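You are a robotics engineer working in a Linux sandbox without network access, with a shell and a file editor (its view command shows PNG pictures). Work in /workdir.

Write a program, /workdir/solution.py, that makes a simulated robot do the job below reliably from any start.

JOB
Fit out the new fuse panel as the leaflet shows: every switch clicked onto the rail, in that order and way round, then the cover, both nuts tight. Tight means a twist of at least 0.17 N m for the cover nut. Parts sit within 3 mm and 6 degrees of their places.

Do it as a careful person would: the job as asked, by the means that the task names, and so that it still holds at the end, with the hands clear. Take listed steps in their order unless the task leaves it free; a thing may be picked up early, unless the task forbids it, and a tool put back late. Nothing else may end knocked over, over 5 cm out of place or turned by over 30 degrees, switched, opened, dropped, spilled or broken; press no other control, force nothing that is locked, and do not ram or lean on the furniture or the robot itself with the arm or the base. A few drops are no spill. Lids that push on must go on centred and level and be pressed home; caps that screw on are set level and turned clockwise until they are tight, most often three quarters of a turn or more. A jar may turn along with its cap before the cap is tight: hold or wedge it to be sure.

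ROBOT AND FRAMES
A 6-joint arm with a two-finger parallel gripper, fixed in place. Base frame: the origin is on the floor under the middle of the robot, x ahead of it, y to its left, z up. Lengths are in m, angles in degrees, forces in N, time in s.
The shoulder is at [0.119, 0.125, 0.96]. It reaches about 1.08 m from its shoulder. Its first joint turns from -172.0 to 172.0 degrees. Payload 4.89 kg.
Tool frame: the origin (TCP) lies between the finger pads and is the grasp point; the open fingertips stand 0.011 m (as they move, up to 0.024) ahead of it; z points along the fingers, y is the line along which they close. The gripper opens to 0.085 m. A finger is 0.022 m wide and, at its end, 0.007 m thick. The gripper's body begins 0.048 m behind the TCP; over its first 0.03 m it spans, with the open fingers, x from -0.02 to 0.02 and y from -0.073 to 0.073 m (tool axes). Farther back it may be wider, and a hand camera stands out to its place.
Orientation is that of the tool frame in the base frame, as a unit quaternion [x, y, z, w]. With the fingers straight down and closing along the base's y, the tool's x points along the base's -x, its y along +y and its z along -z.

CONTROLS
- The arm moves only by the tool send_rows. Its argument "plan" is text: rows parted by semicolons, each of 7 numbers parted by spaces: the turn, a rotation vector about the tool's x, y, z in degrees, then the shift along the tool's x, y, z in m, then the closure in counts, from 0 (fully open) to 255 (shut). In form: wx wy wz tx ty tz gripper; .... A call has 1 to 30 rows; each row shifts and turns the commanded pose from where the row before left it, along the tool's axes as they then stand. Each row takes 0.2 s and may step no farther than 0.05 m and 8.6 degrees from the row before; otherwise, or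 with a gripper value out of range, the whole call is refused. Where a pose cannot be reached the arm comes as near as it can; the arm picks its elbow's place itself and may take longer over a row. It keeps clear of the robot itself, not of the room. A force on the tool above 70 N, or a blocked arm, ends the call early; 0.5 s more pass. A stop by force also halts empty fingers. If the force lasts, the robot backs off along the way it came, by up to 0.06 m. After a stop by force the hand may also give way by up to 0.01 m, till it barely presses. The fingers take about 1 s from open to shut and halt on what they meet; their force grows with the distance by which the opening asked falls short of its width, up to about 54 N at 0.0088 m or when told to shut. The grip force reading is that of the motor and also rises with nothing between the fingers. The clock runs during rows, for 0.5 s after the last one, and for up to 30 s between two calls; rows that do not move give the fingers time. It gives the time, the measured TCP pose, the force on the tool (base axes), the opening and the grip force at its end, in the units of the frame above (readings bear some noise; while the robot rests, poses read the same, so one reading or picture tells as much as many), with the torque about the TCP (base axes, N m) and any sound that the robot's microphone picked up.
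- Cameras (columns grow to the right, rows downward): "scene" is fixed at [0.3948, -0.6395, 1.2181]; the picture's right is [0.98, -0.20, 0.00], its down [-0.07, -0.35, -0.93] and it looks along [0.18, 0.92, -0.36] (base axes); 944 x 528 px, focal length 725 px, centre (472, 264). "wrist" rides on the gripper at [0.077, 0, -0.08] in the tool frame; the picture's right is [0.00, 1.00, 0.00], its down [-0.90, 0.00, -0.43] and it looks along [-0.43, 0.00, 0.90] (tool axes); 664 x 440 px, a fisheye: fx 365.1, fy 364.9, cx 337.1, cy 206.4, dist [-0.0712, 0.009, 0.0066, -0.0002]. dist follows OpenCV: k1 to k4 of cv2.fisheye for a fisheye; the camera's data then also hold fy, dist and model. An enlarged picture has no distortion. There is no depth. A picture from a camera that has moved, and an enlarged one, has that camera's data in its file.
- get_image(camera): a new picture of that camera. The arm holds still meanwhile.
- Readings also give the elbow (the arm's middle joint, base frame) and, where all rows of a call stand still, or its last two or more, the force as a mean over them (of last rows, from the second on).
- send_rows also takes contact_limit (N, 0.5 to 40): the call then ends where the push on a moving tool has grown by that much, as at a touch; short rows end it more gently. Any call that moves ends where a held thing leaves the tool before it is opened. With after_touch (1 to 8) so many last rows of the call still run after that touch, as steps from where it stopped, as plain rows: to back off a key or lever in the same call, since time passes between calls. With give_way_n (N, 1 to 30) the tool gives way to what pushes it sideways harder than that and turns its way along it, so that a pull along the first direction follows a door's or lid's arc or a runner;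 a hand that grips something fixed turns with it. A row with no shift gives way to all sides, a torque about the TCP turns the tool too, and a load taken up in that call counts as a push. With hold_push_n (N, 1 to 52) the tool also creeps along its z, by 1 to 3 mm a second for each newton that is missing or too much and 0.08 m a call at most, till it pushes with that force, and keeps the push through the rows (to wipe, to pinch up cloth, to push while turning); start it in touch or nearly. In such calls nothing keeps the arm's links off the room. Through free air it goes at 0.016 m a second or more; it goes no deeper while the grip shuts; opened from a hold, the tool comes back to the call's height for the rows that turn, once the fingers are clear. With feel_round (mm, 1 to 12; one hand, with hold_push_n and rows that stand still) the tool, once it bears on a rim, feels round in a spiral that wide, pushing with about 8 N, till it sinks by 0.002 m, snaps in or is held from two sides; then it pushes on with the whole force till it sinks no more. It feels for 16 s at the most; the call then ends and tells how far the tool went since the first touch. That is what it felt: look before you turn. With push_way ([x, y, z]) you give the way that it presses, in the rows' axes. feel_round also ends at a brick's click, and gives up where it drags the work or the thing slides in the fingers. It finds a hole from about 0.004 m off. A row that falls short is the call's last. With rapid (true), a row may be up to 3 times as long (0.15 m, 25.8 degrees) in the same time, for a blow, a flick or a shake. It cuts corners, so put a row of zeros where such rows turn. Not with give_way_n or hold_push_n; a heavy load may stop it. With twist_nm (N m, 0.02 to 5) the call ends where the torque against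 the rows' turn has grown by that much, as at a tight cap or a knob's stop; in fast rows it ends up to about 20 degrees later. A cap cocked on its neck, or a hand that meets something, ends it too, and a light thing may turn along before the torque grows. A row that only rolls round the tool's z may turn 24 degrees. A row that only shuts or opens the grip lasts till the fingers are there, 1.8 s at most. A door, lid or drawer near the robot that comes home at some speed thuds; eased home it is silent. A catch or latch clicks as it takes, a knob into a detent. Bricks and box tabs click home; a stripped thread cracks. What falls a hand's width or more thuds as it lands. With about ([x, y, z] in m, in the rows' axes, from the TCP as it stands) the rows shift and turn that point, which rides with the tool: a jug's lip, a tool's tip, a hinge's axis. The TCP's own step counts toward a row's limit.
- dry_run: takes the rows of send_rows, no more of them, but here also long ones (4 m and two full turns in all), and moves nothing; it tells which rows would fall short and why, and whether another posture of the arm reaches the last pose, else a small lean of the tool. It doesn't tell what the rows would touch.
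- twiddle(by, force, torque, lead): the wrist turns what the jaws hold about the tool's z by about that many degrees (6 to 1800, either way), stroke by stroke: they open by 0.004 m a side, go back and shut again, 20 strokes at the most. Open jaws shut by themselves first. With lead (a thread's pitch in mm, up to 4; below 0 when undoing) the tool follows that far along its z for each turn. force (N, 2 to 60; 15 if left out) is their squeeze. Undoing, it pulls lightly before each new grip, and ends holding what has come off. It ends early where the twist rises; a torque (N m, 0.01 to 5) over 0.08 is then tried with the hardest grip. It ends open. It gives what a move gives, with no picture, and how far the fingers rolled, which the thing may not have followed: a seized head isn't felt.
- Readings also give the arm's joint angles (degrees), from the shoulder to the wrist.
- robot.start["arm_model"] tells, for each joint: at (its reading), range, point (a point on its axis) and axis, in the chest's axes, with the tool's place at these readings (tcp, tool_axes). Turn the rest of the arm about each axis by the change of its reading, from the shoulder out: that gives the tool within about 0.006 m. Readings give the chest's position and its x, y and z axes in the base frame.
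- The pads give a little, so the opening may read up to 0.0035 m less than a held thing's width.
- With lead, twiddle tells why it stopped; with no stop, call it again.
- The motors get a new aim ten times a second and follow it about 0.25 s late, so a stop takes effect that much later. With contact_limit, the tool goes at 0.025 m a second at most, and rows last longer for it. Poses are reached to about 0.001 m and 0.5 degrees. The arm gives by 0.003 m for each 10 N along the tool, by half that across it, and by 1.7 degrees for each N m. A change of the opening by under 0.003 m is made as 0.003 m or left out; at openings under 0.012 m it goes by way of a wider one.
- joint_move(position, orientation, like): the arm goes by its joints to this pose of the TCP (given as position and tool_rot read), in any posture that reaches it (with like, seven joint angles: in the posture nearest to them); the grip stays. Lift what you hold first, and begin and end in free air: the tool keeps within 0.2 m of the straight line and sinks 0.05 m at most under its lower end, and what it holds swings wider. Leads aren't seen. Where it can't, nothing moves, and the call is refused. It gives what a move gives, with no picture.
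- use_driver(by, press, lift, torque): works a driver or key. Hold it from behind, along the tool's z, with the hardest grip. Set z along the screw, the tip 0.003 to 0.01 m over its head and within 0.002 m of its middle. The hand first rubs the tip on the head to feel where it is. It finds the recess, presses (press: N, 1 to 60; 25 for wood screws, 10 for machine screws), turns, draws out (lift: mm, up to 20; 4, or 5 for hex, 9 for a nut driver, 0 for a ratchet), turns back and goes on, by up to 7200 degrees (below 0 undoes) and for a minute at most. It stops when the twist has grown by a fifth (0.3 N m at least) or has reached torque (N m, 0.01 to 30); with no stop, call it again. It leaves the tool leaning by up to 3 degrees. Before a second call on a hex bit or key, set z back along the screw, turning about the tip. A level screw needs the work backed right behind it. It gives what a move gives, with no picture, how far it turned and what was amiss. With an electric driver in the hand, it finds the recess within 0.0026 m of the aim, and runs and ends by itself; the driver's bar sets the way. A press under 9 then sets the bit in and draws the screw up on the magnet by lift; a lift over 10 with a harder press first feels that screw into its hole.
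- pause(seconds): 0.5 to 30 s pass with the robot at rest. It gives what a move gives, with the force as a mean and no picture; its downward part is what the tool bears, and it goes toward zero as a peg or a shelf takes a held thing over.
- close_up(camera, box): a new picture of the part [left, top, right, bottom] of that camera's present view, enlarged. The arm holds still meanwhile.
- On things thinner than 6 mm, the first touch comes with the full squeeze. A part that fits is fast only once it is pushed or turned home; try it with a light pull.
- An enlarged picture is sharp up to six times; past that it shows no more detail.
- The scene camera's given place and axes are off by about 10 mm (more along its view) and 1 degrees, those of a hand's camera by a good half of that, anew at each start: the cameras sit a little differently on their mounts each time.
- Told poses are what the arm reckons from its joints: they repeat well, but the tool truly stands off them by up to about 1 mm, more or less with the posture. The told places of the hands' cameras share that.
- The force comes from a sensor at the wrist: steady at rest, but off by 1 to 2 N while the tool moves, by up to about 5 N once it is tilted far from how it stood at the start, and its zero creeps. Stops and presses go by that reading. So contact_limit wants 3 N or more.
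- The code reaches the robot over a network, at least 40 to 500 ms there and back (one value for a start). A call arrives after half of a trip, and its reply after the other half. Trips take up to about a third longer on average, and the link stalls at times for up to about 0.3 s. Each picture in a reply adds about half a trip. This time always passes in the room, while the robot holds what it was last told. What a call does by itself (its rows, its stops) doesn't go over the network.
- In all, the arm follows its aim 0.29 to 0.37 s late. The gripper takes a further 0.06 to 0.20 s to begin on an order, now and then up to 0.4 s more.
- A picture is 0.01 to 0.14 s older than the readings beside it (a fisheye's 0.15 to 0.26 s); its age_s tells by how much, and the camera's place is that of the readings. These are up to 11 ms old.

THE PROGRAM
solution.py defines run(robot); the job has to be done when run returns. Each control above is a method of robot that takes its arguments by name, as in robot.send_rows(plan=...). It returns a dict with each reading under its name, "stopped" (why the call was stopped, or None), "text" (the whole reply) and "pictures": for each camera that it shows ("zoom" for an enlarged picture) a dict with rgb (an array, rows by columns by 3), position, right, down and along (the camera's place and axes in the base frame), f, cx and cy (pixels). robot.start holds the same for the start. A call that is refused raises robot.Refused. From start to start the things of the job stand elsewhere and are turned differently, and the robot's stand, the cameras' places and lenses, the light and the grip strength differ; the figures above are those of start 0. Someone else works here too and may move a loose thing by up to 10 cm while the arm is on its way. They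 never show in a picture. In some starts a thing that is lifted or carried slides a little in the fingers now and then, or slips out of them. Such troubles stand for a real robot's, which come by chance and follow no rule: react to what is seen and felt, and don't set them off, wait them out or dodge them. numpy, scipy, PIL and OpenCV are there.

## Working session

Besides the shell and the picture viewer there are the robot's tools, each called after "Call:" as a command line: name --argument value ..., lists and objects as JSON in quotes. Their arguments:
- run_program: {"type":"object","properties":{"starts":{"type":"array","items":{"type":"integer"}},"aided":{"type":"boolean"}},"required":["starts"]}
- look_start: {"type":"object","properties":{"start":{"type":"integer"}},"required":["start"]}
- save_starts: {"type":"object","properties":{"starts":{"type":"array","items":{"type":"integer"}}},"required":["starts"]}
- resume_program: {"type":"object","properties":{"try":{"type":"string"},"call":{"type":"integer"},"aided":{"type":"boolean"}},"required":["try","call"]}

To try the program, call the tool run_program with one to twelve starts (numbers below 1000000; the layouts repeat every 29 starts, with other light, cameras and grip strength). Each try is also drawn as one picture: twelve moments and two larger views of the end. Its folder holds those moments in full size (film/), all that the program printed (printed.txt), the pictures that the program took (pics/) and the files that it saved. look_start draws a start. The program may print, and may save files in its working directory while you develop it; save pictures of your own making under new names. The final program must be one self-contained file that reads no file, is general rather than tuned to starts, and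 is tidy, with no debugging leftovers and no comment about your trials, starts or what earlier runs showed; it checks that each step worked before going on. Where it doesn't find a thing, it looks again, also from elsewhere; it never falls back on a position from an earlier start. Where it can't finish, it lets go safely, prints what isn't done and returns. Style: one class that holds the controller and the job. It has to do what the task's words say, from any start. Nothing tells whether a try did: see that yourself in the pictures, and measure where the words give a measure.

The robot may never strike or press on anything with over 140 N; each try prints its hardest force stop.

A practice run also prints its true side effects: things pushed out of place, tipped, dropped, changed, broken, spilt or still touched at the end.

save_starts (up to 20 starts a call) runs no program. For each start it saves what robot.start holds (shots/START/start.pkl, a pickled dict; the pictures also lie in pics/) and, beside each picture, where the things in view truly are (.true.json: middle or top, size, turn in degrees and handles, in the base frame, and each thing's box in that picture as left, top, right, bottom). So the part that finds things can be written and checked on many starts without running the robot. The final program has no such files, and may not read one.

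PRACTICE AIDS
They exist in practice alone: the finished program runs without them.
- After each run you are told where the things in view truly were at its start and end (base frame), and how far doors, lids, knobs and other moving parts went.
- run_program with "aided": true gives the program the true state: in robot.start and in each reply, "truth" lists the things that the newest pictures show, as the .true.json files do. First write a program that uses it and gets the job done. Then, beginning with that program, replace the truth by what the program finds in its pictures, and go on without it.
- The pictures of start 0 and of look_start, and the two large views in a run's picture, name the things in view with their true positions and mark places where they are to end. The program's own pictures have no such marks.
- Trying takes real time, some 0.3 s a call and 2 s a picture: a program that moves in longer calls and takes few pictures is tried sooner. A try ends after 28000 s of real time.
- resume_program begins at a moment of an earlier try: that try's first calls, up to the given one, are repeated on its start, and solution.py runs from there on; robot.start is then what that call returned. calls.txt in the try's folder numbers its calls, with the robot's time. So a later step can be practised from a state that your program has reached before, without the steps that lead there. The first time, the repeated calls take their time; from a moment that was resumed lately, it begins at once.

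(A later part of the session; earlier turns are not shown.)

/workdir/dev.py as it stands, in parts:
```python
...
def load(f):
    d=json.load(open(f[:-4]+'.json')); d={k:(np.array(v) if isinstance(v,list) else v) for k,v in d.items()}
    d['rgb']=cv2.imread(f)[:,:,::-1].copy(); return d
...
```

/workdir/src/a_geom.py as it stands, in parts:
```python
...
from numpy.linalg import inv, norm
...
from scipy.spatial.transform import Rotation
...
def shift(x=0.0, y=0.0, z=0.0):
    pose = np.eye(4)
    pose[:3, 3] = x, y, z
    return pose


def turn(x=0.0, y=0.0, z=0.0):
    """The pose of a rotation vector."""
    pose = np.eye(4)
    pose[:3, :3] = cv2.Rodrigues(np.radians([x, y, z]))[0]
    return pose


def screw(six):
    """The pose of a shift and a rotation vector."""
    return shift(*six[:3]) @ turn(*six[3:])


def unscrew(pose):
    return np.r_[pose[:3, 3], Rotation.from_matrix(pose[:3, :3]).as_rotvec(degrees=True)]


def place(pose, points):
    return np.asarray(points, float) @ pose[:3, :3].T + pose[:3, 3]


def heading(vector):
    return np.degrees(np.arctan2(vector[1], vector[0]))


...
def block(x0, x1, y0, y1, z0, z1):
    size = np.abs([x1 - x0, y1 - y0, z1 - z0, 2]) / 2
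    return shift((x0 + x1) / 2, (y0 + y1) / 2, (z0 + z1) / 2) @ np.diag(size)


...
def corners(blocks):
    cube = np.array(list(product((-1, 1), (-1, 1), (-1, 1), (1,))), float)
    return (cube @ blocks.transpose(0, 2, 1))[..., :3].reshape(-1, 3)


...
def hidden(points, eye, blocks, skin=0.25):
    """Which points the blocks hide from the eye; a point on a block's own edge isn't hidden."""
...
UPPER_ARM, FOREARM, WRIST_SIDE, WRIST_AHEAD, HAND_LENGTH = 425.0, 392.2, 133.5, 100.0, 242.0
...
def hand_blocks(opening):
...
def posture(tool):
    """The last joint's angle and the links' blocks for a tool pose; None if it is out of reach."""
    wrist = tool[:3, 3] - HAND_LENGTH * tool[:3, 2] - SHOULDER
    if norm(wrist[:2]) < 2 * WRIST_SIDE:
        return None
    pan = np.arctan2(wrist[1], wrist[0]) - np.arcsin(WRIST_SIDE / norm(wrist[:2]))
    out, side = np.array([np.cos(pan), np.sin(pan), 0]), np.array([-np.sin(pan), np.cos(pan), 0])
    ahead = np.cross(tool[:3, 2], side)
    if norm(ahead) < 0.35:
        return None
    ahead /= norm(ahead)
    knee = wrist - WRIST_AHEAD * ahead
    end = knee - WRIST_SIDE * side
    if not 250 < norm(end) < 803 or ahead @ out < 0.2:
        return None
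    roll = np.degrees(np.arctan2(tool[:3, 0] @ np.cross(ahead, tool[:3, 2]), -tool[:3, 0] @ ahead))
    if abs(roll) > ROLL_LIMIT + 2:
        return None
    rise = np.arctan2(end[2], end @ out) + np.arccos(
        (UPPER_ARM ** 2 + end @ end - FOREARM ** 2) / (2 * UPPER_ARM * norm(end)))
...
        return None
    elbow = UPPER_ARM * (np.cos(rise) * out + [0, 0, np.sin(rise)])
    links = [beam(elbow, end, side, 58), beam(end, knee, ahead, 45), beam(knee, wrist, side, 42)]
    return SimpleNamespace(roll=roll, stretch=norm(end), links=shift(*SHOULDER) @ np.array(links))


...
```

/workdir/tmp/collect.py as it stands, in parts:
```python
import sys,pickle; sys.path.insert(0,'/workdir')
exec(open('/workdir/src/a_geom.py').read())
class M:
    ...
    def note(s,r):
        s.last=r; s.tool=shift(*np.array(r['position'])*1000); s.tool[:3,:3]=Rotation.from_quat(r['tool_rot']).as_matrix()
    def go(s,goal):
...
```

```bash
cd /workdir/src; python3 - <<'E'
s=open('a_geom.py').read()
s=s.replace('''    elbow = UPPER_ARM * (''','''    if pan > np.radians(30) and rise > np.radians(103):     # the elbow would meet the body
        return None
    elbow = UPPER_ARM * (''')
s=s.replace("from scipy.optimize import linear_sum_assignment","from scipy.ndimage import gaussian_filter1d\nfrom scipy.optimize import least_squares, linear_sum_assignment")
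open('a_geom.py','w').write(s)
E
cat > b_shapes.py <<'E'


# ---------------------------------------------------------------- the things

ORDER = ('red', 'black', 'grey', 'grey', 'blue', 'blue', 'orange', 'green', 'yellow', 'green')
WIDE = ('red', 'black')                 # the main switch and the earth trip take two ways each
WAY = 18.2                              # pitch along the rail
FLOOR, RAIL_TOP, STOP_TOP, RIM = 17.5, 23.4, 46.0, 66.7
STUD_X, STUD_TOP = 135.0, 83.0
SHOULDER_TOP, NOSE_TOP, LEVER_TOP = 47.0, 69.0, 77.0
NUT_HEIGHT, THREAD = 14.0, 0.8


def loop(points):
    return list(zip(points, points[1:] + points[:1]))


def rectangle(x0, x1, y0, y1, z):
    return loop([(x0, y0, z), (x1, y0, z), (x1, y1, z), (x0, y1, z)])


def circle(x, y, z, radius, sides=12):
    """Short chords that touch the circle in their middles."""
    angles = np.arange(sides) * 2 * np.pi / sides
    outer = radius / np.cos(np.pi / sides)
    return loop([(x + outer * np.cos(a), y + outer * np.sin(a), z) for a in angles])


def prism(profile, half):
    """The edges of a (y, z) profile drawn out along x."""
    ends = [[(x, y, z) for y, z in profile] for x in (-half, half)]
    return loop(ends[0]) + loop(ends[1]) + list(zip(*ends))


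def cylinder(x, y, z0, z1, radius):
    return [shift(x, y) @ turn(z=a) @ block(-0.92 * radius, 0.92 * radius, -0.38 * radius,
                                           0.38 * radius, z0, z1) for a in (0, 45, 90, 135)]


def shape(edges, blocks, spacing, lines=()):
    """A thing as points along its edges and thin dark lines, and as a solid."""
    points, tangents, is_line = [], [], []
    for index, (a, b) in enumerate(np.array(list(edges) + list(lines), float)):
        count = max(1, int(norm(b - a) / spacing))
        points += [a + (b - a) * (i + 0.5) / count for i in range(count)]
        tangents += [(b - a) / norm(b - a)] * count
        is_line += [index >= len(edges)] * count
    blocks = np.array(blocks)
    low, high = corners(blocks).min(0), corners(blocks).max(0)
    return SimpleNamespace(points=np.array(points), tangents=np.array(tangents), blocks=blocks,
                           is_line=np.array(is_line), middle=(low + high) / 2,
                           radius=norm(high - low) / 2)


def switch_shape(ways):
    """Origin under the middle, x along the rail, the lever towards -y."""
    half = ways * WAY / 2 - 0.27
    body = [(-41.5, 0), (-18, 0), (-18, 5), (18, 5), (18, 0), (41.5, 0), (41.5, SHOULDER_TOP),
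            (-41.5, SHOULDER_TOP)]
    nose = [(-22.5, SHOULDER_TOP), (22.5, SHOULDER_TOP), (22.5, NOSE_TOP), (-22.5, NOSE_TOP)]
    lever = [(-17.5, NOSE_TOP), (-11.5, NOSE_TOP), (-11.5, LEVER_TOP), (-17.5, LEVER_TOP)]
    edges = prism(body, half) + prism(nose, half - 0.25) + prism(lever, half - 1.3)
    for x, y in product(WAY * (np.arange(ways) - (ways - 1) / 2), (-32, 32)):
        edges += circle(x, y, SHOULDER_TOP, 3.5, 8)
    blocks = [block(-half, half, -41.5, 41.5, 5, SHOULDER_TOP),
              block(-half, half, -41.5, -18, 0, 6), block(-half, half, 18, 41.5, 0, 6),
              block(0.25 - half, half - 0.25, -22.5, 22.5, SHOULDER_TOP - 1, NOSE_TOP),
              block(1.3 - half, half - 1.3, -17.5, -11.5, NOSE_TOP - 1, LEVER_TOP)]
    switch = shape(edges, blocks, 3.0)
    switch.half = half
    return switch


def box_shape():
    """Origin on the table under the middle, x from the first way to the last."""
    edges = (rectangle(-155, 155, -70, 70, RIM) + rectangle(-152.2, 152.2, -67.2, 67.2, RIM)
             + rectangle(-175, 175, -80, 80, 12))
    blocks = [block(-175, 175, -80, 80, 0, 12), block(-155, 155, -70, 70, 11, FLOOR),
              block(-110, 110, -17.2, 17.2, FLOOR - 1, RAIL_TOP)]
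    lines = []
    for s in (-1, 1):
        edges += [((-105, 17.2 * s, RAIL_TOP), (105, 17.2 * s, RAIL_TOP))]
        edges += rectangle(109.8 * s, 116.9 * s, -22, 22, STOP_TOP)
        lines += [((WAY * i, 24 * s, FLOOR), (WAY * i, 62 * s, FLOOR)) for i in range(-5, 6)]
        blocks += [block(-155, 155, 67.2 * s, 70 * s, 12, RIM),
                   block(152.2 * s, 155 * s, -70, 70, 12, RIM),
                   block(109.8 * s, 116.9 * s, -22, 22, FLOOR - 1, STOP_TOP),
                   block(128 * s, 142 * s, -7, 7, FLOOR - 1, RIM),
                   block(132.5 * s, 137.5 * s, -2.5, 2.5, RIM - 1, STUD_TOP)]
    return shape(edges, blocks, 5.0, lines)


def cover_shape():
    """Origin under the middle, the label bar towards +y."""
    edges = (rectangle(-155, 155, -70, 70, 3) + rectangle(-110.2, 110.2, -23.3, 23.3, 3)
             + prism([(39, 3), (53, 3), (53, 19), (39, 19)], 108.5))
    blocks = [block(-108.5, 108.5, 39, 53, 2, 19)]
    for s in (-1, 1):
        edges += circle(STUD_X * s, 0, 3, 3.3)
        blocks += [block(-155, 155, 23.3 * s, 70 * s, 0, 3),
                   block(110.2 * s, 155 * s, -70, 70, 0, 3)]
    return shape(edges, blocks, 5.0)


def nut_shape():
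    edges = [edge for z in (0, NUT_HEIGHT)
             for edge in circle(0, 0, z, 11.9, 36) + circle(0, 0, z, 2.8, 10)]
    return shape(edges, cylinder(0, 0, 0, NUT_HEIGHT, 11.9), 3.0)


def leaflet_shape():
    """Origin on the table at the middle of the sheet's lower edge; it leans back towards +y."""
    lean = turn(x=65)
    sheet = [tuple(p) for p in place(lean, [(-210, 0, 0), (210, 0, 0), (210, 292, 0), (-210, 292, 0)])]
    return shape(loop(sheet), [lean @ block(-210, 210, 0, 292, -4, 0),
                               block(-210, 210, 4, 193, 0, 3)], 10.0)


BREAKER, DOUBLE = switch_shape(1), switch_shape(2)
BOX, COVER, NUT, LEAFLET = box_shape(), cover_shape(), nut_shape(), leaflet_shape()


def resting(thing, rotation):
    """The pose, so turned, in which a shape rests on z = 0 with its middle over the origin."""
    x, y, _ = place(rotation, thing.middle)
    return shift(-x, -y, -corners(rotation @ thing.blocks)[:, 2].min()) @ rotation
E
cat > c_vision.py <<'E'


# ---------------------------------------------------------------- vision

def make_view(picture, hand):
    """A pinhole picture with its camera's pose and the blocks of the hand in front of it."""
    told = shift(*np.array(picture['position']) * 1000)
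    axes = np.c_[picture['right'], picture['down'], picture['along']]
    told[:3, :3] = Rotation.from_matrix(axes).as_matrix()
    lens = np.array([[picture['f'], 0, picture['cx'] - 0.5], [0, picture['f'], picture['cy'] - 0.5],
                     [0, 0, 1]])
    return SimpleNamespace(rgb=np.asarray(picture['rgb'], np.float32), told=told, pose=told,
                           lens=lens, hand=hand)


def project(view, points):
    ray = place(inv(view.pose), points) @ view.lens.T
    return (ray[..., :2] / np.maximum(ray[..., 2:], 1e-3)).astype(np.float32)


def sample(view, points):
    """The colours at an array of points (rows, columns, 3)."""
    return cv2.remap(view.rgb, project(view, points), None, cv2.INTER_LINEAR,
                     borderMode=cv2.BORDER_REPLICATE)


def in_sight(view, points, blocks):
    pixels = project(view, points)
    seen = ((pixels > 3) & (pixels < np.array(view.rgb.shape[1::-1]) - 4)).all(1)
    seen[seen] = ~hidden(points[seen], view.pose[:3, 3], np.concatenate([blocks, view.hand]))
    return seen


def edge_candidates(view, thing, pose, reach, others):
    """For each edge point in sight, the strongest edges that the picture shows to either side."""
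    points, tangents = place(pose, thing.points), thing.tangents @ pose[:3, :3].T
    rays = points - view.pose[:3, 3]
    normals = np.cross(rays / norm(rays, axis=1, keepdims=True), tangents)
    use = in_sight(view, points, np.concatenate([pose @ thing.blocks, others]))
    use &= norm(normals, axis=1) > 0.35
    if use.sum() < 8:
        return None
    points, tangents, normals = points[use], tangents[use], normals[use]
    normals /= norm(normals, axis=1, keepdims=True)
    pixel = np.median(rays[use] @ view.pose[:3, 2]) / view.lens[0, 0]
    blur = max(0.7 * pixel, 0.15, reach / 45)
    across = np.arange(-int(reach / blur * 1.5) - 4, int(reach / blur * 1.5) + 5) * blur / 1.5
    strip = points[:, None] + across[:, None] * normals[:, None]
    profile = np.mean([sample(view, strip + t * max(pixel, 0.3) * tangents[:, None])
                       for t in (-1.5, -0.5, 0.5, 1.5)], 0)
    step = norm(gaussian_filter1d(profile, 1.5, axis=1, order=1), axis=2) * 2.6
    dip = gaussian_filter1d(profile.mean(2), max(1.5, 0.5 / blur), axis=1)
    dip = np.maximum(gaussian_filter1d(profile.mean(2), 4 + 1.5 / blur, axis=1) - dip, 0) * 2
    contrast = np.where(thing.is_line[use, None], dip, step)
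    before, here, after = contrast[:, :-2], contrast[:, 1:-1], contrast[:, 2:]
    peak = np.where((here > before) & (here >= after), here, 0)
    fine = (before - after) / np.minimum(2 * (before - 2 * here + after), -1e-6)
    best = np.argsort(-peak, axis=1)[:, :7]
    strength = np.take_along_axis(peak, best, 1)
    offsets = np.take_along_axis(across[1:-1] + fine.clip(-1, 1) * blur / 1.5, best, 1)
    return points, normals, offsets, strength ** 2 / (strength ** 2 + 14 ** 2), np.full(len(points), pixel)


def fit(thing, pose, views, slack, others=np.zeros((0, 4, 4)), frame=None, grain=0.25):
    """Moves a shape, by about slack (three shifts, three turns, in the frame), onto its edges.

    Returns the pose, the share of the edge points in sight that the pictures bear out, and
    their number. grain is how closely the edges are expected to agree.
    """
    frame = shift(*place(pose, thing.middle)) if frame is None else frame
    slack = np.maximum(slack, 1e-3)
    wide = 1.5 * (slack[:3].max() + np.radians(slack[3:].max()) * thing.radius)
    total, support, count = np.zeros(6), 0.0, 0
    for first, reach in ((True, wide), (False, min(wide, 2.5)), (False, 0)):
        found = [edge_candidates(view, thing, pose, reach + 3 * grain + 1, others) for view in views]
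        if not any(found):
            return pose, 0.0, 0
        points, normals, offsets, weights, pixels = map(np.concatenate, zip(*filter(None, found)))
        normals = normals @ frame[:3, :3]
        rows = np.c_[normals, np.radians(np.cross(place(inv(frame), points), normals))]
        tight = np.maximum(0.8 * pixels, grain)[:, None]

        def agreement(moves, width, every=1):
            miss = offsets[::every] - (moves @ rows[::every].T)[..., None]
            return weights[::every] * np.maximum(1 - (miss / (2.5 * width[::every])) ** 2, 0) ** 2

        def settle(move, widths):
            for width in widths:
                votes = agreement(move, np.maximum(tight, width))
                aims = (votes * offsets).sum(1) / (votes.sum(1) + 1e-9)
                pull = rows.T * votes.max(1) / np.maximum(tight[:, 0], width) ** 2 / 4
                move = np.linalg.solve(pull @ rows + np.diag(slack ** -2.0),
                                       pull @ aims - total / slack ** 2)
            return move

        starts, coarse = np.zeros((1, 6)), reach / 9
        if first:
            tries = np.random.default_rng(0).uniform(-1.2, 1.2, (1500, 6)) * slack
            merit = agreement(tries, np.maximum(tight, coarse), len(rows) // 200 + 1).max(2).mean(1)
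            starts = np.r_[starts, tries[np.argsort(-merit)[:6]]]
        moves = np.array([settle(start, coarse * np.array([1, 1, 0.7, 0.5, 0.3, 0.2, 0, 0]))
                          for start in starts])
        merit = agreement(moves, tight).max(2).mean(1)
        best = np.argmax(merit - 0.004 * (((total + moves) / slack) ** 2).sum(1))
        pose = frame @ screw(moves[best]) @ inv(frame) @ pose
        total, support, count = total + moves[best], merit[best], len(rows)
    return pose, support, count


def level_grid(frame, size, cell):
    """A grid of cells (columns along x) that lies level and centred in the frame."""
    columns, rows = (int(length / cell) for length in size)
    return SimpleNamespace(frame=frame @ shift(-size[0] / 2, -size[1] / 2), cell=cell,
                           shape=(rows, columns), maps={})


def rectify(view, image, grid, height):
    """The image as it lies on the grid at this height."""
    plane = (inv(view.pose) @ grid.frame @ shift(z=height))[:3, [0, 1, 3]] * [grid.cell, grid.cell, 1]
    return cv2.warpPerspective(image, view.lens @ plane, grid.shape[::-1],
                               flags=cv2.INTER_LINEAR | cv2.WARP_INVERSE_MAP)


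def open_sight(view, blocks):
    """A picture that is 1 where neither the hand nor the blocks stand in the way, else 0."""
    rows, columns = view.rgb.shape[:2]
    u, v = np.meshgrid(np.arange(3, columns, 8), np.arange(3, rows, 8))
    far = place(view.pose, np.c_[u.ravel(), v.ravel(), np.ones(u.size)] @ inv(view.lens).T * 3000)
    clear = ~hidden(far, view.pose[:3, 3], np.concatenate([blocks, view.hand]))
    clear = cv2.erode(clear.reshape(u.shape).astype(np.float32), np.ones((3, 3)), borderValue=0)
    return cv2.resize(clear, (columns, rows), interpolation=cv2.INTER_NEAREST)


def edge_maps(views, masks, grid, height):
    """How clearly the views show an edge in each cell at this height, for eight directions."""
    if height not in grid.maps:
        total, seen = np.zeros((8, *grid.shape), np.float32), np.full(grid.shape, 0.25, np.float32)
        for view, mask in zip(views, masks):
            pixel = (view.pose[2, 3] - grid.frame[2, 3]) / view.lens[0, 0]
            image = np.log(cv2.GaussianBlur(view.rgb, (0, 0), 0.35 * grid.cell / pixel) + 25)
            image, clear = rectify(view, image, grid, height), rectify(view, mask, grid, height)
            dx, dy = cv2.Scharr(image, -1, 1, 0) / 16, cv2.Scharr(image, -1, 0, 1) / 16
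            cos, sin, power = ((a * b).mean(2) for a, b in
                               ((dx + dy, dx - dy), (2 * dx, dy), (np.hypot(dx, dy),) * 2))
            for k in range(8):
                along = cos * np.float32(np.cos(k * np.pi / 4)) + sin * np.float32(np.sin(k * np.pi / 4))
                total[k] += np.maximum(-2 * along - power, 0) / (power + 0.02) * clear
            seen += clear
        grid.maps[height] = [cv2.dilate(m, cv2.getStructuringElement(cv2.MORPH_CROSS, (3, 3)))
                             for m in total / seen]
    return grid.maps[height]


def sweep(thing, rest, views, masks, grid, count, turn_range=360):
    """The likeliest poses on the grid for a shape that rests so, judged by its upper edges."""
    points, tangents = place(rest, thing.points), thing.tangents @ rest[:3, :3].T
    upper = (np.abs(tangents[:, 2]) < 0.5) & ~thing.is_line
    for x, y in product((-1500, 1500), repeat=2):
        upper &= ~hidden(points, np.array([x, y, 10000.0]), rest @ thing.blocks)
    every = upper.sum() // 70 + 1
    points, tangents = points[upper][::every], tangents[upper][::every]
    pad = int(norm(points[:, :2], axis=1).max() / grid.cell) + 2
    heights = [int(z) for z in np.round(points[:, 2] / 3) * 3]
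    maps = {z: [np.pad(m, pad) for m in edge_maps(views, masks, grid, z)] for z in set(heights)}
    best, best_yaw = np.zeros(grid.shape, np.float32), np.zeros(grid.shape, np.float32)
    for yaw in np.arange(0, turn_range, np.degrees(1.8 / pad)):
        score = np.zeros(grid.shape, np.float32)
        cells = np.round(place(turn(z=yaw), points) / grid.cell).astype(int) + pad
        directions = np.round((heading(tangents.T) + yaw) / 22.5).astype(int) % 8
        for (i, j, _), k, z in zip(cells, directions, heights):
            score += maps[z][k][j:j + grid.shape[0], i:i + grid.shape[1]]
        best_yaw[score > best] = yaw
        best = np.maximum(best, score)
    found = []
    for _ in range(count):
        j, i = np.unravel_index(best.argmax(), grid.shape)
        found.append((best[j, i] / len(points), grid.frame @ shift(i * grid.cell, j * grid.cell)
                      @ turn(z=best_yaw[j, i]) @ rest))
        cv2.circle(best, (int(i), int(j)), int(14 / grid.cell), 0, -1)
    return found
E
cat > ../lib.py <<'E'
import glob,pickle,time,json
for _f in sorted(glob.glob('/workdir/src/[a-c]_*.py')): exec(compile(open(_f).read(),_f,'exec'))
np.set_printoptions(precision=2,suppress=True,linewidth=170)
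def grow(b,m):
    b=b.copy(); b[:,:3,:3]*=1+m/norm(b[:,:3,:3],axis=1,keepdims=True); return b
def dataset(run):
    vs,truth=pickle.load(open(run+'/data.pkl','rb')); out=[]
    for d in vs:
        v=make_view(d['pic'],d['tool']@grow(hand_blocks(d['opening'])[:-1],4)); v.tag=d['tag']; out.append(v)
    return out,truth
def draw(view,items,scale=1,others=np.zeros((0,4,4))):
    im=cv2.resize(view.rgb[:,:,::-1].astype('u1'),None,fx=scale,fy=scale,interpolation=cv2.INTER_CUBIC)
    for th,T,*c in items:
        X=place(T,th.points); ok=in_sight(view,X,np.concatenate([T@th.blocks,others]))
        for u in project(view,X[ok]): cv2.circle(im,tuple(int(x) for x in ((u+.5)*scale-.5)*16),12,c[0] if c else (0,0,255),-1,cv2.LINE_AA,4)
    return im
def tile(ims,cols,path='/workdir/tmp/a.png',scale=1):
    h=max(i.shape[0] for i in ims);w=max(i.shape[1] for i in ims)
    ims=[np.pad(i,((0,h-i.shape[0]),(0,w-i.shape[1]),(0,0))) for i in ims]
    while len(ims)%cols: ims.append(ims[0]*0)
    m=np.vstack([np.hstack(ims[i:i+cols]) for i in range(0,len(ims),cols)])
    cv2.imwrite(path,cv2.resize(m,None,fx=scale,fy=scale,interpolation=cv2.INTER_AREA))
NONE=np.zeros((0,4,4))
E
cat > ../tmp/t.py <<'E'
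import sys; sys.path.insert(0,'/workdir')
from lib import *
ims=[]
for run in ['runs/014_start13']+sorted(glob.glob('runs/015_*')):
    V,truth=dataset(run); S=[v for v in V if v.tag!='cal'][:9]; t0=time.time()
    c=[]
    for v in S:
        g=level_grid(shift(*v.pose[:2,3],740),(800,800),4)
        s,T=sweep(BOX,np.eye(4),[v],[open_sight(v,NONE)],g,1,180)[0]; c.append((s,T,v))
    c.sort(key=lambda x:-x[0]); t1=time.time()
    r=[(fit(BOX,T,[v],[4,4,6,.7,.7,1.5]),v,s) for s,T,v in c[:3]]
    print(run[5:],'%.1f %.1f'%(t1-t0,time.time()-t1),[(round(float(s),2),round(float(x[1]),2),x[2],x[0][:3,3].round().tolist()) for x,v,s in r])
    (T,_,_),v,_=max(r,key=lambda x:x[0][1]*x[0][2]); ims.append(draw(v,[(BOX,T)]))
tile(ims[:6],3,scale=.8)
E
cd ..; python3 tmp/t.py
```

```text
014_start13 0.9 0.2 [(0.65, 0.83, 735, [799.0, 365.0, 734.0]), (0.58, 0.83, 724, [800.0, 364.0, 737.0]), (0.44, 0.87, 564, [799.0, 367.0, 740.0])]
015_start30 0.9 0.2 [(0.69, 0.92, 748, [653.0, 367.0, 726.0]), (0.55, 0.91, 700, [652.0, 371.0, 726.0]), (0.49, 0.29, 652, [513.0, 278.0, 744.0])]
015_start34 0.8 0.2 [(0.6, 0.92, 642, [612.0, 475.0, 739.0]), (0.59, 0.89, 664, [612.0, 475.0, 738.0]), (0.55, 0.9, 693, [611.0, 476.0, 735.0])]
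015_start36 0.8 0.2 [(0.62, 0.91, 682, [607.0, 398.0, 743.0]), (0.58, 0.91, 723, [606.0, 399.0, 739.0]), (0.49, 0.91, 653, [608.0, 399.0, 738.0])]
015_start42 0.8 0.2 [(0.3, 0.15, 667, [69.0, 781.0, 739.0]), (0.3, 0.15, 541, [103.0, 831.0, 734.0]), (0.27, 0.11, 733, [205.0, 293.0, 734.0])]
015_start43 0.8 0.2 [(0.64, 0.91, 696, [619.0, 399.0, 742.0]), (0.54, 0.9, 715, [620.0, 398.0, 740.0]), (0.48, 0.9, 637, [620.0, 399.0, 742.0])]
015_start45 0.9 0.2 [(0.59, 0.77, 734, [620.0, 264.0, 753.0]), (0.48, 0.73, 515, [621.0, 263.0, 751.0]), (0.47, 0.2, 708, [491.0, 149.0, 732.0])]
015_start49 0.9 0.2 [(0.63, 0.92, 700, [606.0, 402.0, 730.0]), (0.59, 0.92, 723, [606.0, 401.0, 727.0]), (0.52, 0.92, 666, [607.0, 400.0, 729.0])]
015_start50 1.0 0.2 [(0.57, 0.92, 711, [586.0, 449.0, 743.0]), (0.55, 0.91, 639, [587.0, 448.0, 742.0]), (0.54, 0.91, 603, [584.0, 450.0, 742.0])]
015_start52 1.1 0.2 [(0.64, 0.78, 700, [719.0, 289.0, 742.0]), (0.57, 0.77, 701, [718.0, 289.0, 741.0]), (0.49, 0.73, 623, [717.0, 290.0, 739.0])]
015_start56 0.9 0.2 [(0.68, 0.68, 789, [725.0, 440.0, 727.0]), (0.52, 0.59, 705, [697.0, 465.0, 728.0]), (0.52, 0.21, 733, [576.0, 330.0, 735.0])]
```

View /workdir/tmp/a.png

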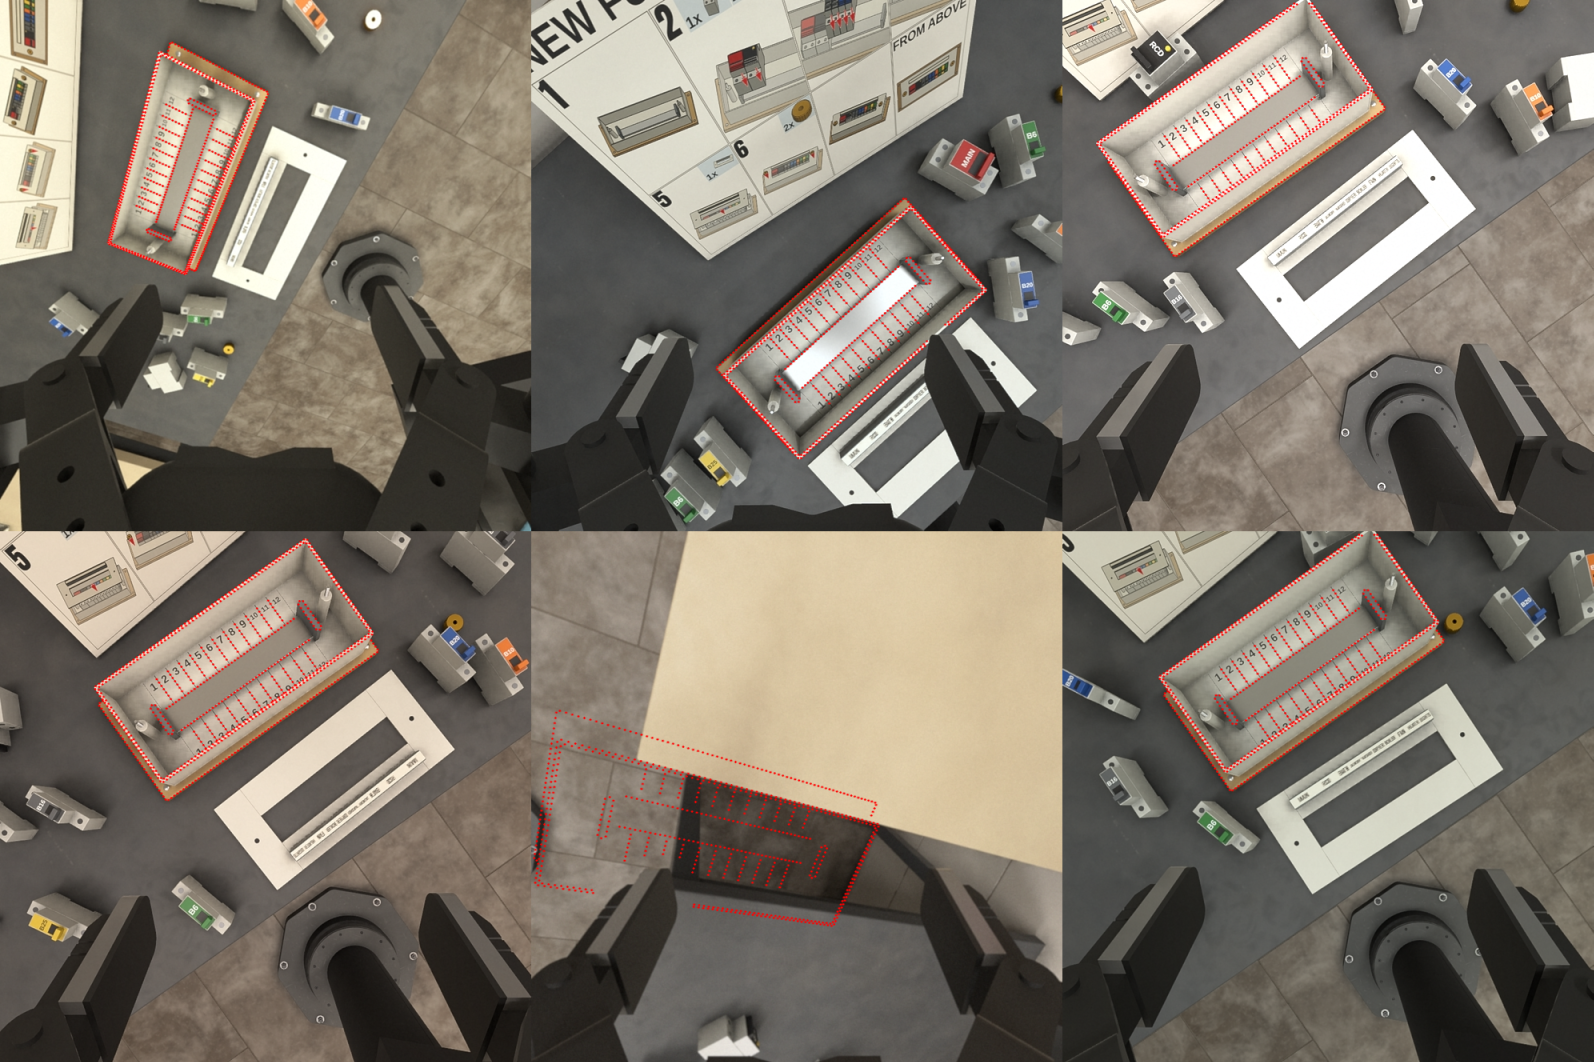

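```bash
cd /workdir; cat >> src/c_vision.py <<'E'


def calibrate(sightings, box):
    """The camera's error on its mount and the box's pose, from (view, box as it sees it) pairs."""
    def unpack(x):
        return screw(x[:6]), shift(*x[6:9]) @ turn(z=x[9])

    def misses(x):
        mount, box = unpack(x)
        errors = [unscrew(inv(view.told @ mount) @ box @ inv(seen) @ view.pose)
                  for view, seen in sightings]
        return np.r_[(np.array(errors) / [0.7, 0.7, 0.7, 0.15, 0.15, 0.15]).ravel(),
                     x[:6] / [8, 8, 12, 1, 1, 1]]

    result = least_squares(misses, np.r_[np.zeros(6), box[:3, 3], heading(box[:3, 0])],
                           loss='soft_l1')
    return *unpack(result.x), np.median(np.abs(result.fun))
E
cat > tmp/t.py <<'E'
import sys; sys.path.insert(0,'/workdir')
from lib import *
def findbox(S):
    c=[]
    for v in S:
        g=level_grid(shift(*v.pose[:2,3],740),(800,800),4)
        s,T=sweep(BOX,np.eye(4),[v],[open_sight(v,NONE)],g,1,180)[0]; c.append((s,T,v))
    c.sort(key=lambda x:-x[0])
    r=[fit(BOX,T,[v],[6,6,12,.7,.7,1.5]) for s,T,v in c[:3]]
    T=max(r,key=lambda x:x[1]*x[2])[0]
    return T if T[:2,1]@T[:2,3]>0 else T@turn(z=180)
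out={}
for run in ['runs/014_start13']+sorted(glob.glob('runs/015_*')):
    if '42' in run: continue
    V,truth=dataset(run); S=[v for v in V if v.tag!='cal'][:9]
    B=findbox(S); mount=np.eye(4)
    for sl in ([12,12,12,1,1,1.5],[2,2,2,.4,.4,.4]):
        R=[(v,fit(BOX,B,[v],sl)) for v in V]
        sight=[(v,r[0]) for v,r in R if r[1]>.55 and r[2]>450]
        mount,B,m=calibrate(sight,B)
        errs=np.array([unscrew(inv(v.told@mount)@B@inv(s)@v.pose) for v,s in sight])
        for v in V: v.pose=v.told@mount
    print(run[5:],len(sight),unscrew(mount),B[:3,3],'%.2f'%heading(B[:3,0]),'%.2f'%m,errs.std(0),'sup %.2f'%np.mean([r[1] for v,r in R if r[1]>.55 and r[2]>450]))
    if '45' in run or '30' in run: print(np.c_[errs,[v.pose[2,3]-740 for v,s in sight]])
    out[run]=(mount,B)
pickle.dump(out,open('tmp/cal.pkl','wb'))
E
python3 tmp/t.py
```

```text
014_start13 9 [ 4.59  5.43 -2.83 -0.28 -0.51 -0.19] [791.6  367.91 740.61] -45.05 0.33 [0.35 0.5  0.38 0.12 0.14 0.04] sup 0.87
015_start30 8 [ -0.95   1.8  -13.77   0.02   0.14   0.67] [650.38 367.36 739.56] -44.91 0.29 [0.67 0.48 0.35 0.12 0.11 0.02] sup 0.90
[[ -0.09   0.21  -0.43   0.05   0.07  -0.01 504.18]
 [  0.77   0.04  -0.11  -0.03  -0.05  -0.02 504.07]
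 [ -0.01   0.76   0.54   0.05   0.09   0.05 503.59]
 [ -1.41  -0.84   0.56  -0.15   0.16  -0.01 499.98]
 [  0.2    0.06  -0.1    0.04  -0.01   0.01 297.08]
 [  0.19   0.29  -0.38   0.15  -0.12   0.01 312.25]
 [ -0.92  -0.06   0.06   0.02   0.01  -0.02 341.67]
 [  0.44  -0.66  -0.05  -0.24  -0.2   -0.01 341.67]]
015_start34 5 [ 3.24  0.31  0.79  0.61 -0.15  0.23] [616.49 473.84 736.63] -45.05 0.58 [1.03 0.87 0.38 0.09 0.13 0.06] sup 0.90
015_start36 8 [-4.66 -3.25  2.88  0.61  0.22  0.39] [614.45 403.11 738.74] -44.90 0.38 [0.96 0.53 0.69 0.08 0.11 0.04] sup 0.90
015_start43 10 [ 2.11  3.65  2.95  0.03 -0.74 -0.31] [615.35 402.32 738.43] -44.97 0.37 [0.73 0.56 0.63 0.11 0.11 0.03] sup 0.90
015_start45 12 [-3.4   2.85 14.03 -0.32  0.52  0.02] [614.91 262.29 739.14] -44.90 0.38 [0.66 0.75 0.55 0.11 0.1  0.03] sup 0.81
[[  0.7   -0.17   0.2    0.04  -0.1   -0.02 475.98]
 [ -0.52   0.07   0.32   0.04   0.06   0.01 476.28]
 [ -0.48   0.99   0.34   0.16   0.13   0.07 475.22]
 [  0.34  -0.37  -0.3   -0.05  -0.1    0.02 471.89]
 [ -1.77  -2.26   1.64  -0.3    0.2   -0.   471.09]
 [  0.17   0.38  -0.14   0.06   0.02  -0.01 323.99]
 [ -0.01   0.37  -0.68   0.06  -0.01  -0.01 322.95]
 [ -0.01   0.06  -0.13  -0.     0.01   0.01 274.49]
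 [  0.56  -0.36   0.08  -0.11  -0.15  -0.06 315.17]
 [ -0.04   0.42  -0.09   0.06  -0.01  -0.   288.71]
 [ -0.49  -0.03  -0.13  -0.03   0.09   0.02 315.15]
 [  0.7   -0.19  -0.25  -0.07  -0.1   -0.01 315.03]]
015_start49 12 [ 3.93 -6.89 -8.92  0.26 -0.48 -0.03] [614.73 403.14 737.53] -44.89 0.44 [0.88 0.78 0.59 0.15 0.13 0.04] sup 0.91
015_start50 10 [ 9.09  5.17  4.62 -0.24  0.01  0.03] [580.   437.68 737.35] -45.00 0.44 [0.66 0.5  0.29 0.13 0.13 0.11] sup 0.91
015_start52 12 [-4.93 -5.53  0.43 -0.36 -0.33 -0.5 ] [721.3  296.93 740.82] -44.75 0.51 [1.13 0.75 0.69 0.14 0.18 0.04] sup 0.76
015_start56 6 [  1.98  -0.03 -13.1   -0.27   0.05  -0.35] [722.51 437.89 741.  ] -45.00 0.47 [1.08 1.11 0.57 0.16 0.16 0.06] sup 0.72
```

```bash
cd /workdir; python3 - <<'E'
s=open('src/c_vision.py').read()
i=s.index('def calibrate(')
s=s[:i]+'''def calibrate(sightings, box, height_slack):
    """The camera's error on its mount and the box's pose, from (view, box as it sees it) pairs."""
    def unpack(x):
        return screw(x[:6]), shift(*x[6:9]) @ turn(z=x[9])

    def misses(x):
        mount, guess = unpack(x)
        middle = shift(*BOX.middle)
        errors = [unscrew(inv(guess @ middle) @ view.told @ mount @ inv(view.pose) @ seen @ middle)
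                  for view, seen in sightings]
        return np.r_[(np.array(errors) / [0.5, 0.5, 0.5, 0.15, 0.15, 0.08]).ravel(),
                     x[:6] / [8, 8, 15, 1, 1, 1], (x[8] - box[2, 3]) / height_slack]

    result = least_squares(misses, np.r_[np.zeros(6), box[:3, 3], heading(box[:3, 0])],
                           loss='soft_l1')
    return *unpack(result.x), np.median(np.abs(result.fun))
'''
open('src/c_vision.py','w').write(s)
s=open('tmp/t.py').read().replace("calibrate(sight,B)","calibrate(sight,B,100)").replace("    if '45' in run or","    if 0 and '45' in run and").replace("errs=np.array([unscrew(inv(v.told@mount)@B@inv(s)@v.pose)","errs=np.array([unscrew(inv(B@shift(z=40))@v.told@mount@inv(v.pose)@s@shift(z=40))")
s=s.replace("    out[run]","    B[2,3]=740; sight=[(v,fit(BOX,B,[v],[3,3,3,.4,.4,.4])[0]) for v,_ in sight]; mount,B,m=calibrate(sight,B,.1)\n    out[run]")
open('tmp/t.py','w').write(s)
E
python3 tmp/t.py; cp tmp/t.py tmp/t_cal.py
cat > tmp/t.py <<'E'
import sys; sys.path.insert(0,'/workdir')
from lib import *
cal=pickle.load(open('tmp/cal.pkl','rb'))
ims=[]
for run in ['runs/015_start50','runs/015_start30']:
    V,truth=dataset(run); mount,B=cal[run]
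    for v in V: v.pose=v.told@mount
    t=[t for t in truth if 'leaflet' in t['name']][0]; print(t)
    L=shift(*np.array(t['centre'][:2])*1000,740)@turn(z=t['yaw'])@shift(y=-96.5)
    ims+=[draw(V[i],[(LEAFLET,L)]) for i in (4,5,6)]
tile(ims,3,scale=.8)
E
python3 tmp/t.py
```

```text
014_start13 9 [ 4.23  4.84 -1.56 -0.3  -0.5  -0.23] [792.41 368.33 739.22] -44.99 0.21 [0.11 0.13 0.28 0.12 0.06 0.02] sup 0.87
015_start30 8 [ -1.08   1.72 -13.38   0.03   0.11   0.74] [650.81 367.95 739.22] -44.97 0.18 [0.21 0.11 0.07 0.12 0.05 0.03] sup 0.90
015_start34 5 [ 3.49  2.89 -1.67  0.73 -0.12  0.24] [615.18 473.43 739.27] -45.03 0.33 [0.09 0.17 0.42 0.12 0.13 0.05] sup 0.89
015_start36 8 [-4.13 -2.67  2.39  0.68  0.14  0.45] [614.6  402.74 739.  ] -44.97 0.36 [0.17 0.13 0.44 0.15 0.07 0.03] sup 0.90
015_start43 10 [ 2.09  4.08  2.71  0.07 -0.76 -0.28] [615.24 402.7  738.67] -44.99 0.28 [0.27 0.11 0.3  0.11 0.1  0.03] sup 0.90
015_start45 12 [-3.33  3.04 14.01 -0.28  0.51  0.07] [614.86 262.3  739.01] -44.95 0.21 [0.17 0.18 0.29 0.13 0.09 0.02] sup 0.81
015_start49 12 [  4.61  -6.61 -10.12   0.27  -0.58   0.12] [614.8  403.09 738.71] -45.04 0.28 [0.13 0.11 0.27 0.2  0.05 0.03] sup 0.91
015_start50 8 [ 9.12  5.35  3.55 -0.27 -0.02  0.07] [580.16 438.33 738.66] -45.03 0.32 [0.1  0.22 0.18 0.14 0.11 0.11] sup 0.91
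015_start52 12 [-4.87 -6.12  1.67 -0.38 -0.36 -0.24] [721.89 296.91 739.38] -45.00 0.35 [0.3  0.21 0.41 0.22 0.09 0.03] sup 0.76
015_start56 6 [  2.08  -0.79 -10.72  -0.33   0.06  -0.32] [722.29 437.22 738.38] -45.02 0.43 [0.18 0.26 0.32 0.17 0.13 0.04] sup 0.72
{'name': 'fuse panel leaflet', 'centre': [0.702, 0.674, 0.873], 'size': [0.42, 0.193, 0.265], 'yaw': -58.0, 'tilt': 0, 'foot_top_z': [0.74, 1.005]}
{'name': 'fuse panel leaflet', 'centre': [0.932, 0.453, 0.873], 'size': [0.42, 0.193, 0.265], 'yaw': -54.0, 'tilt': 0, 'foot_top_z': [0.74, 1.005]}
```

View /workdir/tmp/a.png

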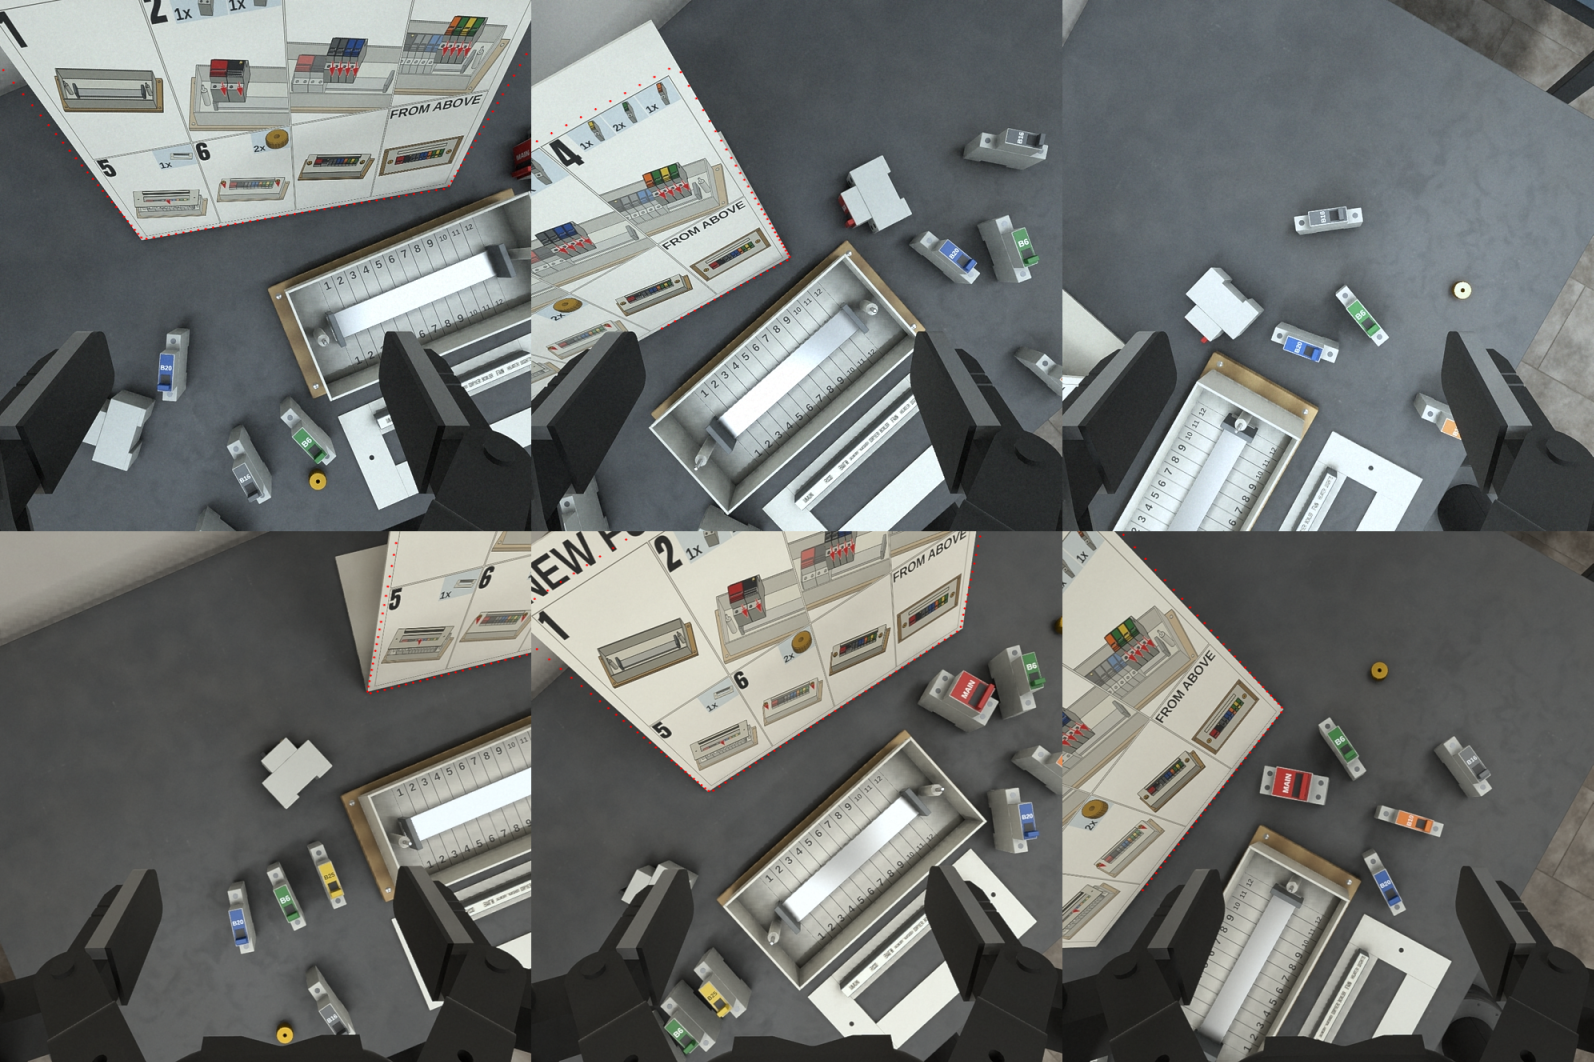

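```bash
cd /workdir; cat > tmp/t.py <<'E'
import sys; sys.path.insert(0,'/workdir')
from lib import *
cal=pickle.load(open('tmp/cal.pkl','rb'))
sheet=shape(rectangle(-210,210,0,297,0),[block(-210,210,0,297,-3,0)],10)
parts={'rimo':(rectangle(-155,155,-70,70,RIM),()),'rimi':(rectangle(-152.2,152.2,-67.2,67.2,RIM),()),'board':(rectangle(-175,175,-80,80,12),()),
 'rail':([((-105,17.2*s,RAIL_TOP),(105,17.2*s,RAIL_TOP)) for s in(-1,1)],()),'stops':(rectangle(109.8,116.9,-22,22,46)+rectangle(-109.8,-116.9,-22,22,46),()),
 'lines':([],[((WAY*i,24*s,FLOOR),(WAY*i,62*s,FLOOR)) for i in range(-5,6) for s in(-1,1)])}
acc={k:[] for k in parts}
for run in cal:
    V,truth=dataset(run); mount,B=cal[run]
    for v in V: v.pose=v.told@mount
    t=[t for t in truth if 'leaflet' in t['name']]
    if t:
        t=t[0]
        L=shift(*np.array(t['centre'][:2])*1000,740)@turn(z=t['yaw'])@shift(y=-96.5)
        T,s,n=fit(sheet,L@shift(y=3,z=3)@turn(x=62),V[:9],[3,3,3,2,.1,1],frame=L,grain=.7); print(run[5:],unscrew(inv(L)@T),round(s,2),n)
    # per-feature offsets: z shift and outward growth
    for k,(e,l) in parts.items():
        sh=shape(e,BOX.blocks,5,l); rows=[];ys=[]
        for v in V:
            if v.tag!='cal': continue
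            T,s,n=fit(BOX,B,[v],[1.5,1.5,1.5,.3,.3,.3])
            f=edge_candidates(v,sh,T,1.2,NONE)
            if s<.6 or f is None: continue
            P,N,o,w,px=f; P=place(inv(T),P); N=N@T[:3,:3]; j=np.argmin(np.where(w>.4,abs(o),9),1); i=np.arange(len(j)); ok=(w[i,j]>.4)&(abs(o[i,j])<1.2)
            ex=abs(N[:,0])>abs(N[:,1])
            rows.append(np.c_[N[:,2],N[:,0]*np.sign(P[:,0])*ex,N[:,1]*np.sign(P[:,1])*~ex][ok]); ys.append(o[i,j][ok])
        acc[k].append((np.vstack(rows),np.concatenate(ys)))
for k in acc:
    A=np.vstack([a for a,b in acc[k]]);y=np.concatenate([b for a,b in acc[k]]); print(k,len(y),np.linalg.solve(A.T@A+np.eye(3)*3,A.T@y))
E
python3 tmp/t.py
```

```text
014_start13 [-0.36  0.96  6.13 61.27  0.05  0.1 ] 0.97 253
015_start30 [-0.84  0.09  6.07 60.21 -0.25 -0.36] 0.97 235
015_start34 [-0.36 -0.03  5.77 60.73 -0.12 -0.13] 0.95 189
015_start36 [ 0.14 -1.32  5.85 60.24  0.14  0.34] 0.94 249
015_start43 [ 1.06 -0.37  5.4  60.51  0.17  0.38] 0.94 204
015_start45 [-1.24 -0.09  5.59 60.19 -0.15 -0.23] 0.86 312
015_start49 [ 0.63 -0.69  6.   60.09  0.13  0.27] 0.93 289
015_start50 [ 1.09 -0.12  5.28 60.33  0.26  0.47] 0.88 211
015_start52 [-0.3   0.78  6.19 60.06 -0.25 -0.31] 0.86 261
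015_start56 [ 0.94 -0.14  5.5  60.77 -0.23 -0.36] 0.86 207
rimo 8111 [0.11 0.11 0.08]
rimi 7874 [-0.04 -0.09 -0.11]
board 5221 [-0.18 -0.02  0.03]
rail 4638 [0.2  0.   0.07]
stops 1637 [-0.3  -0.05 -0.06]
lines 9231 [-0.02  0.02  0.  ]
```

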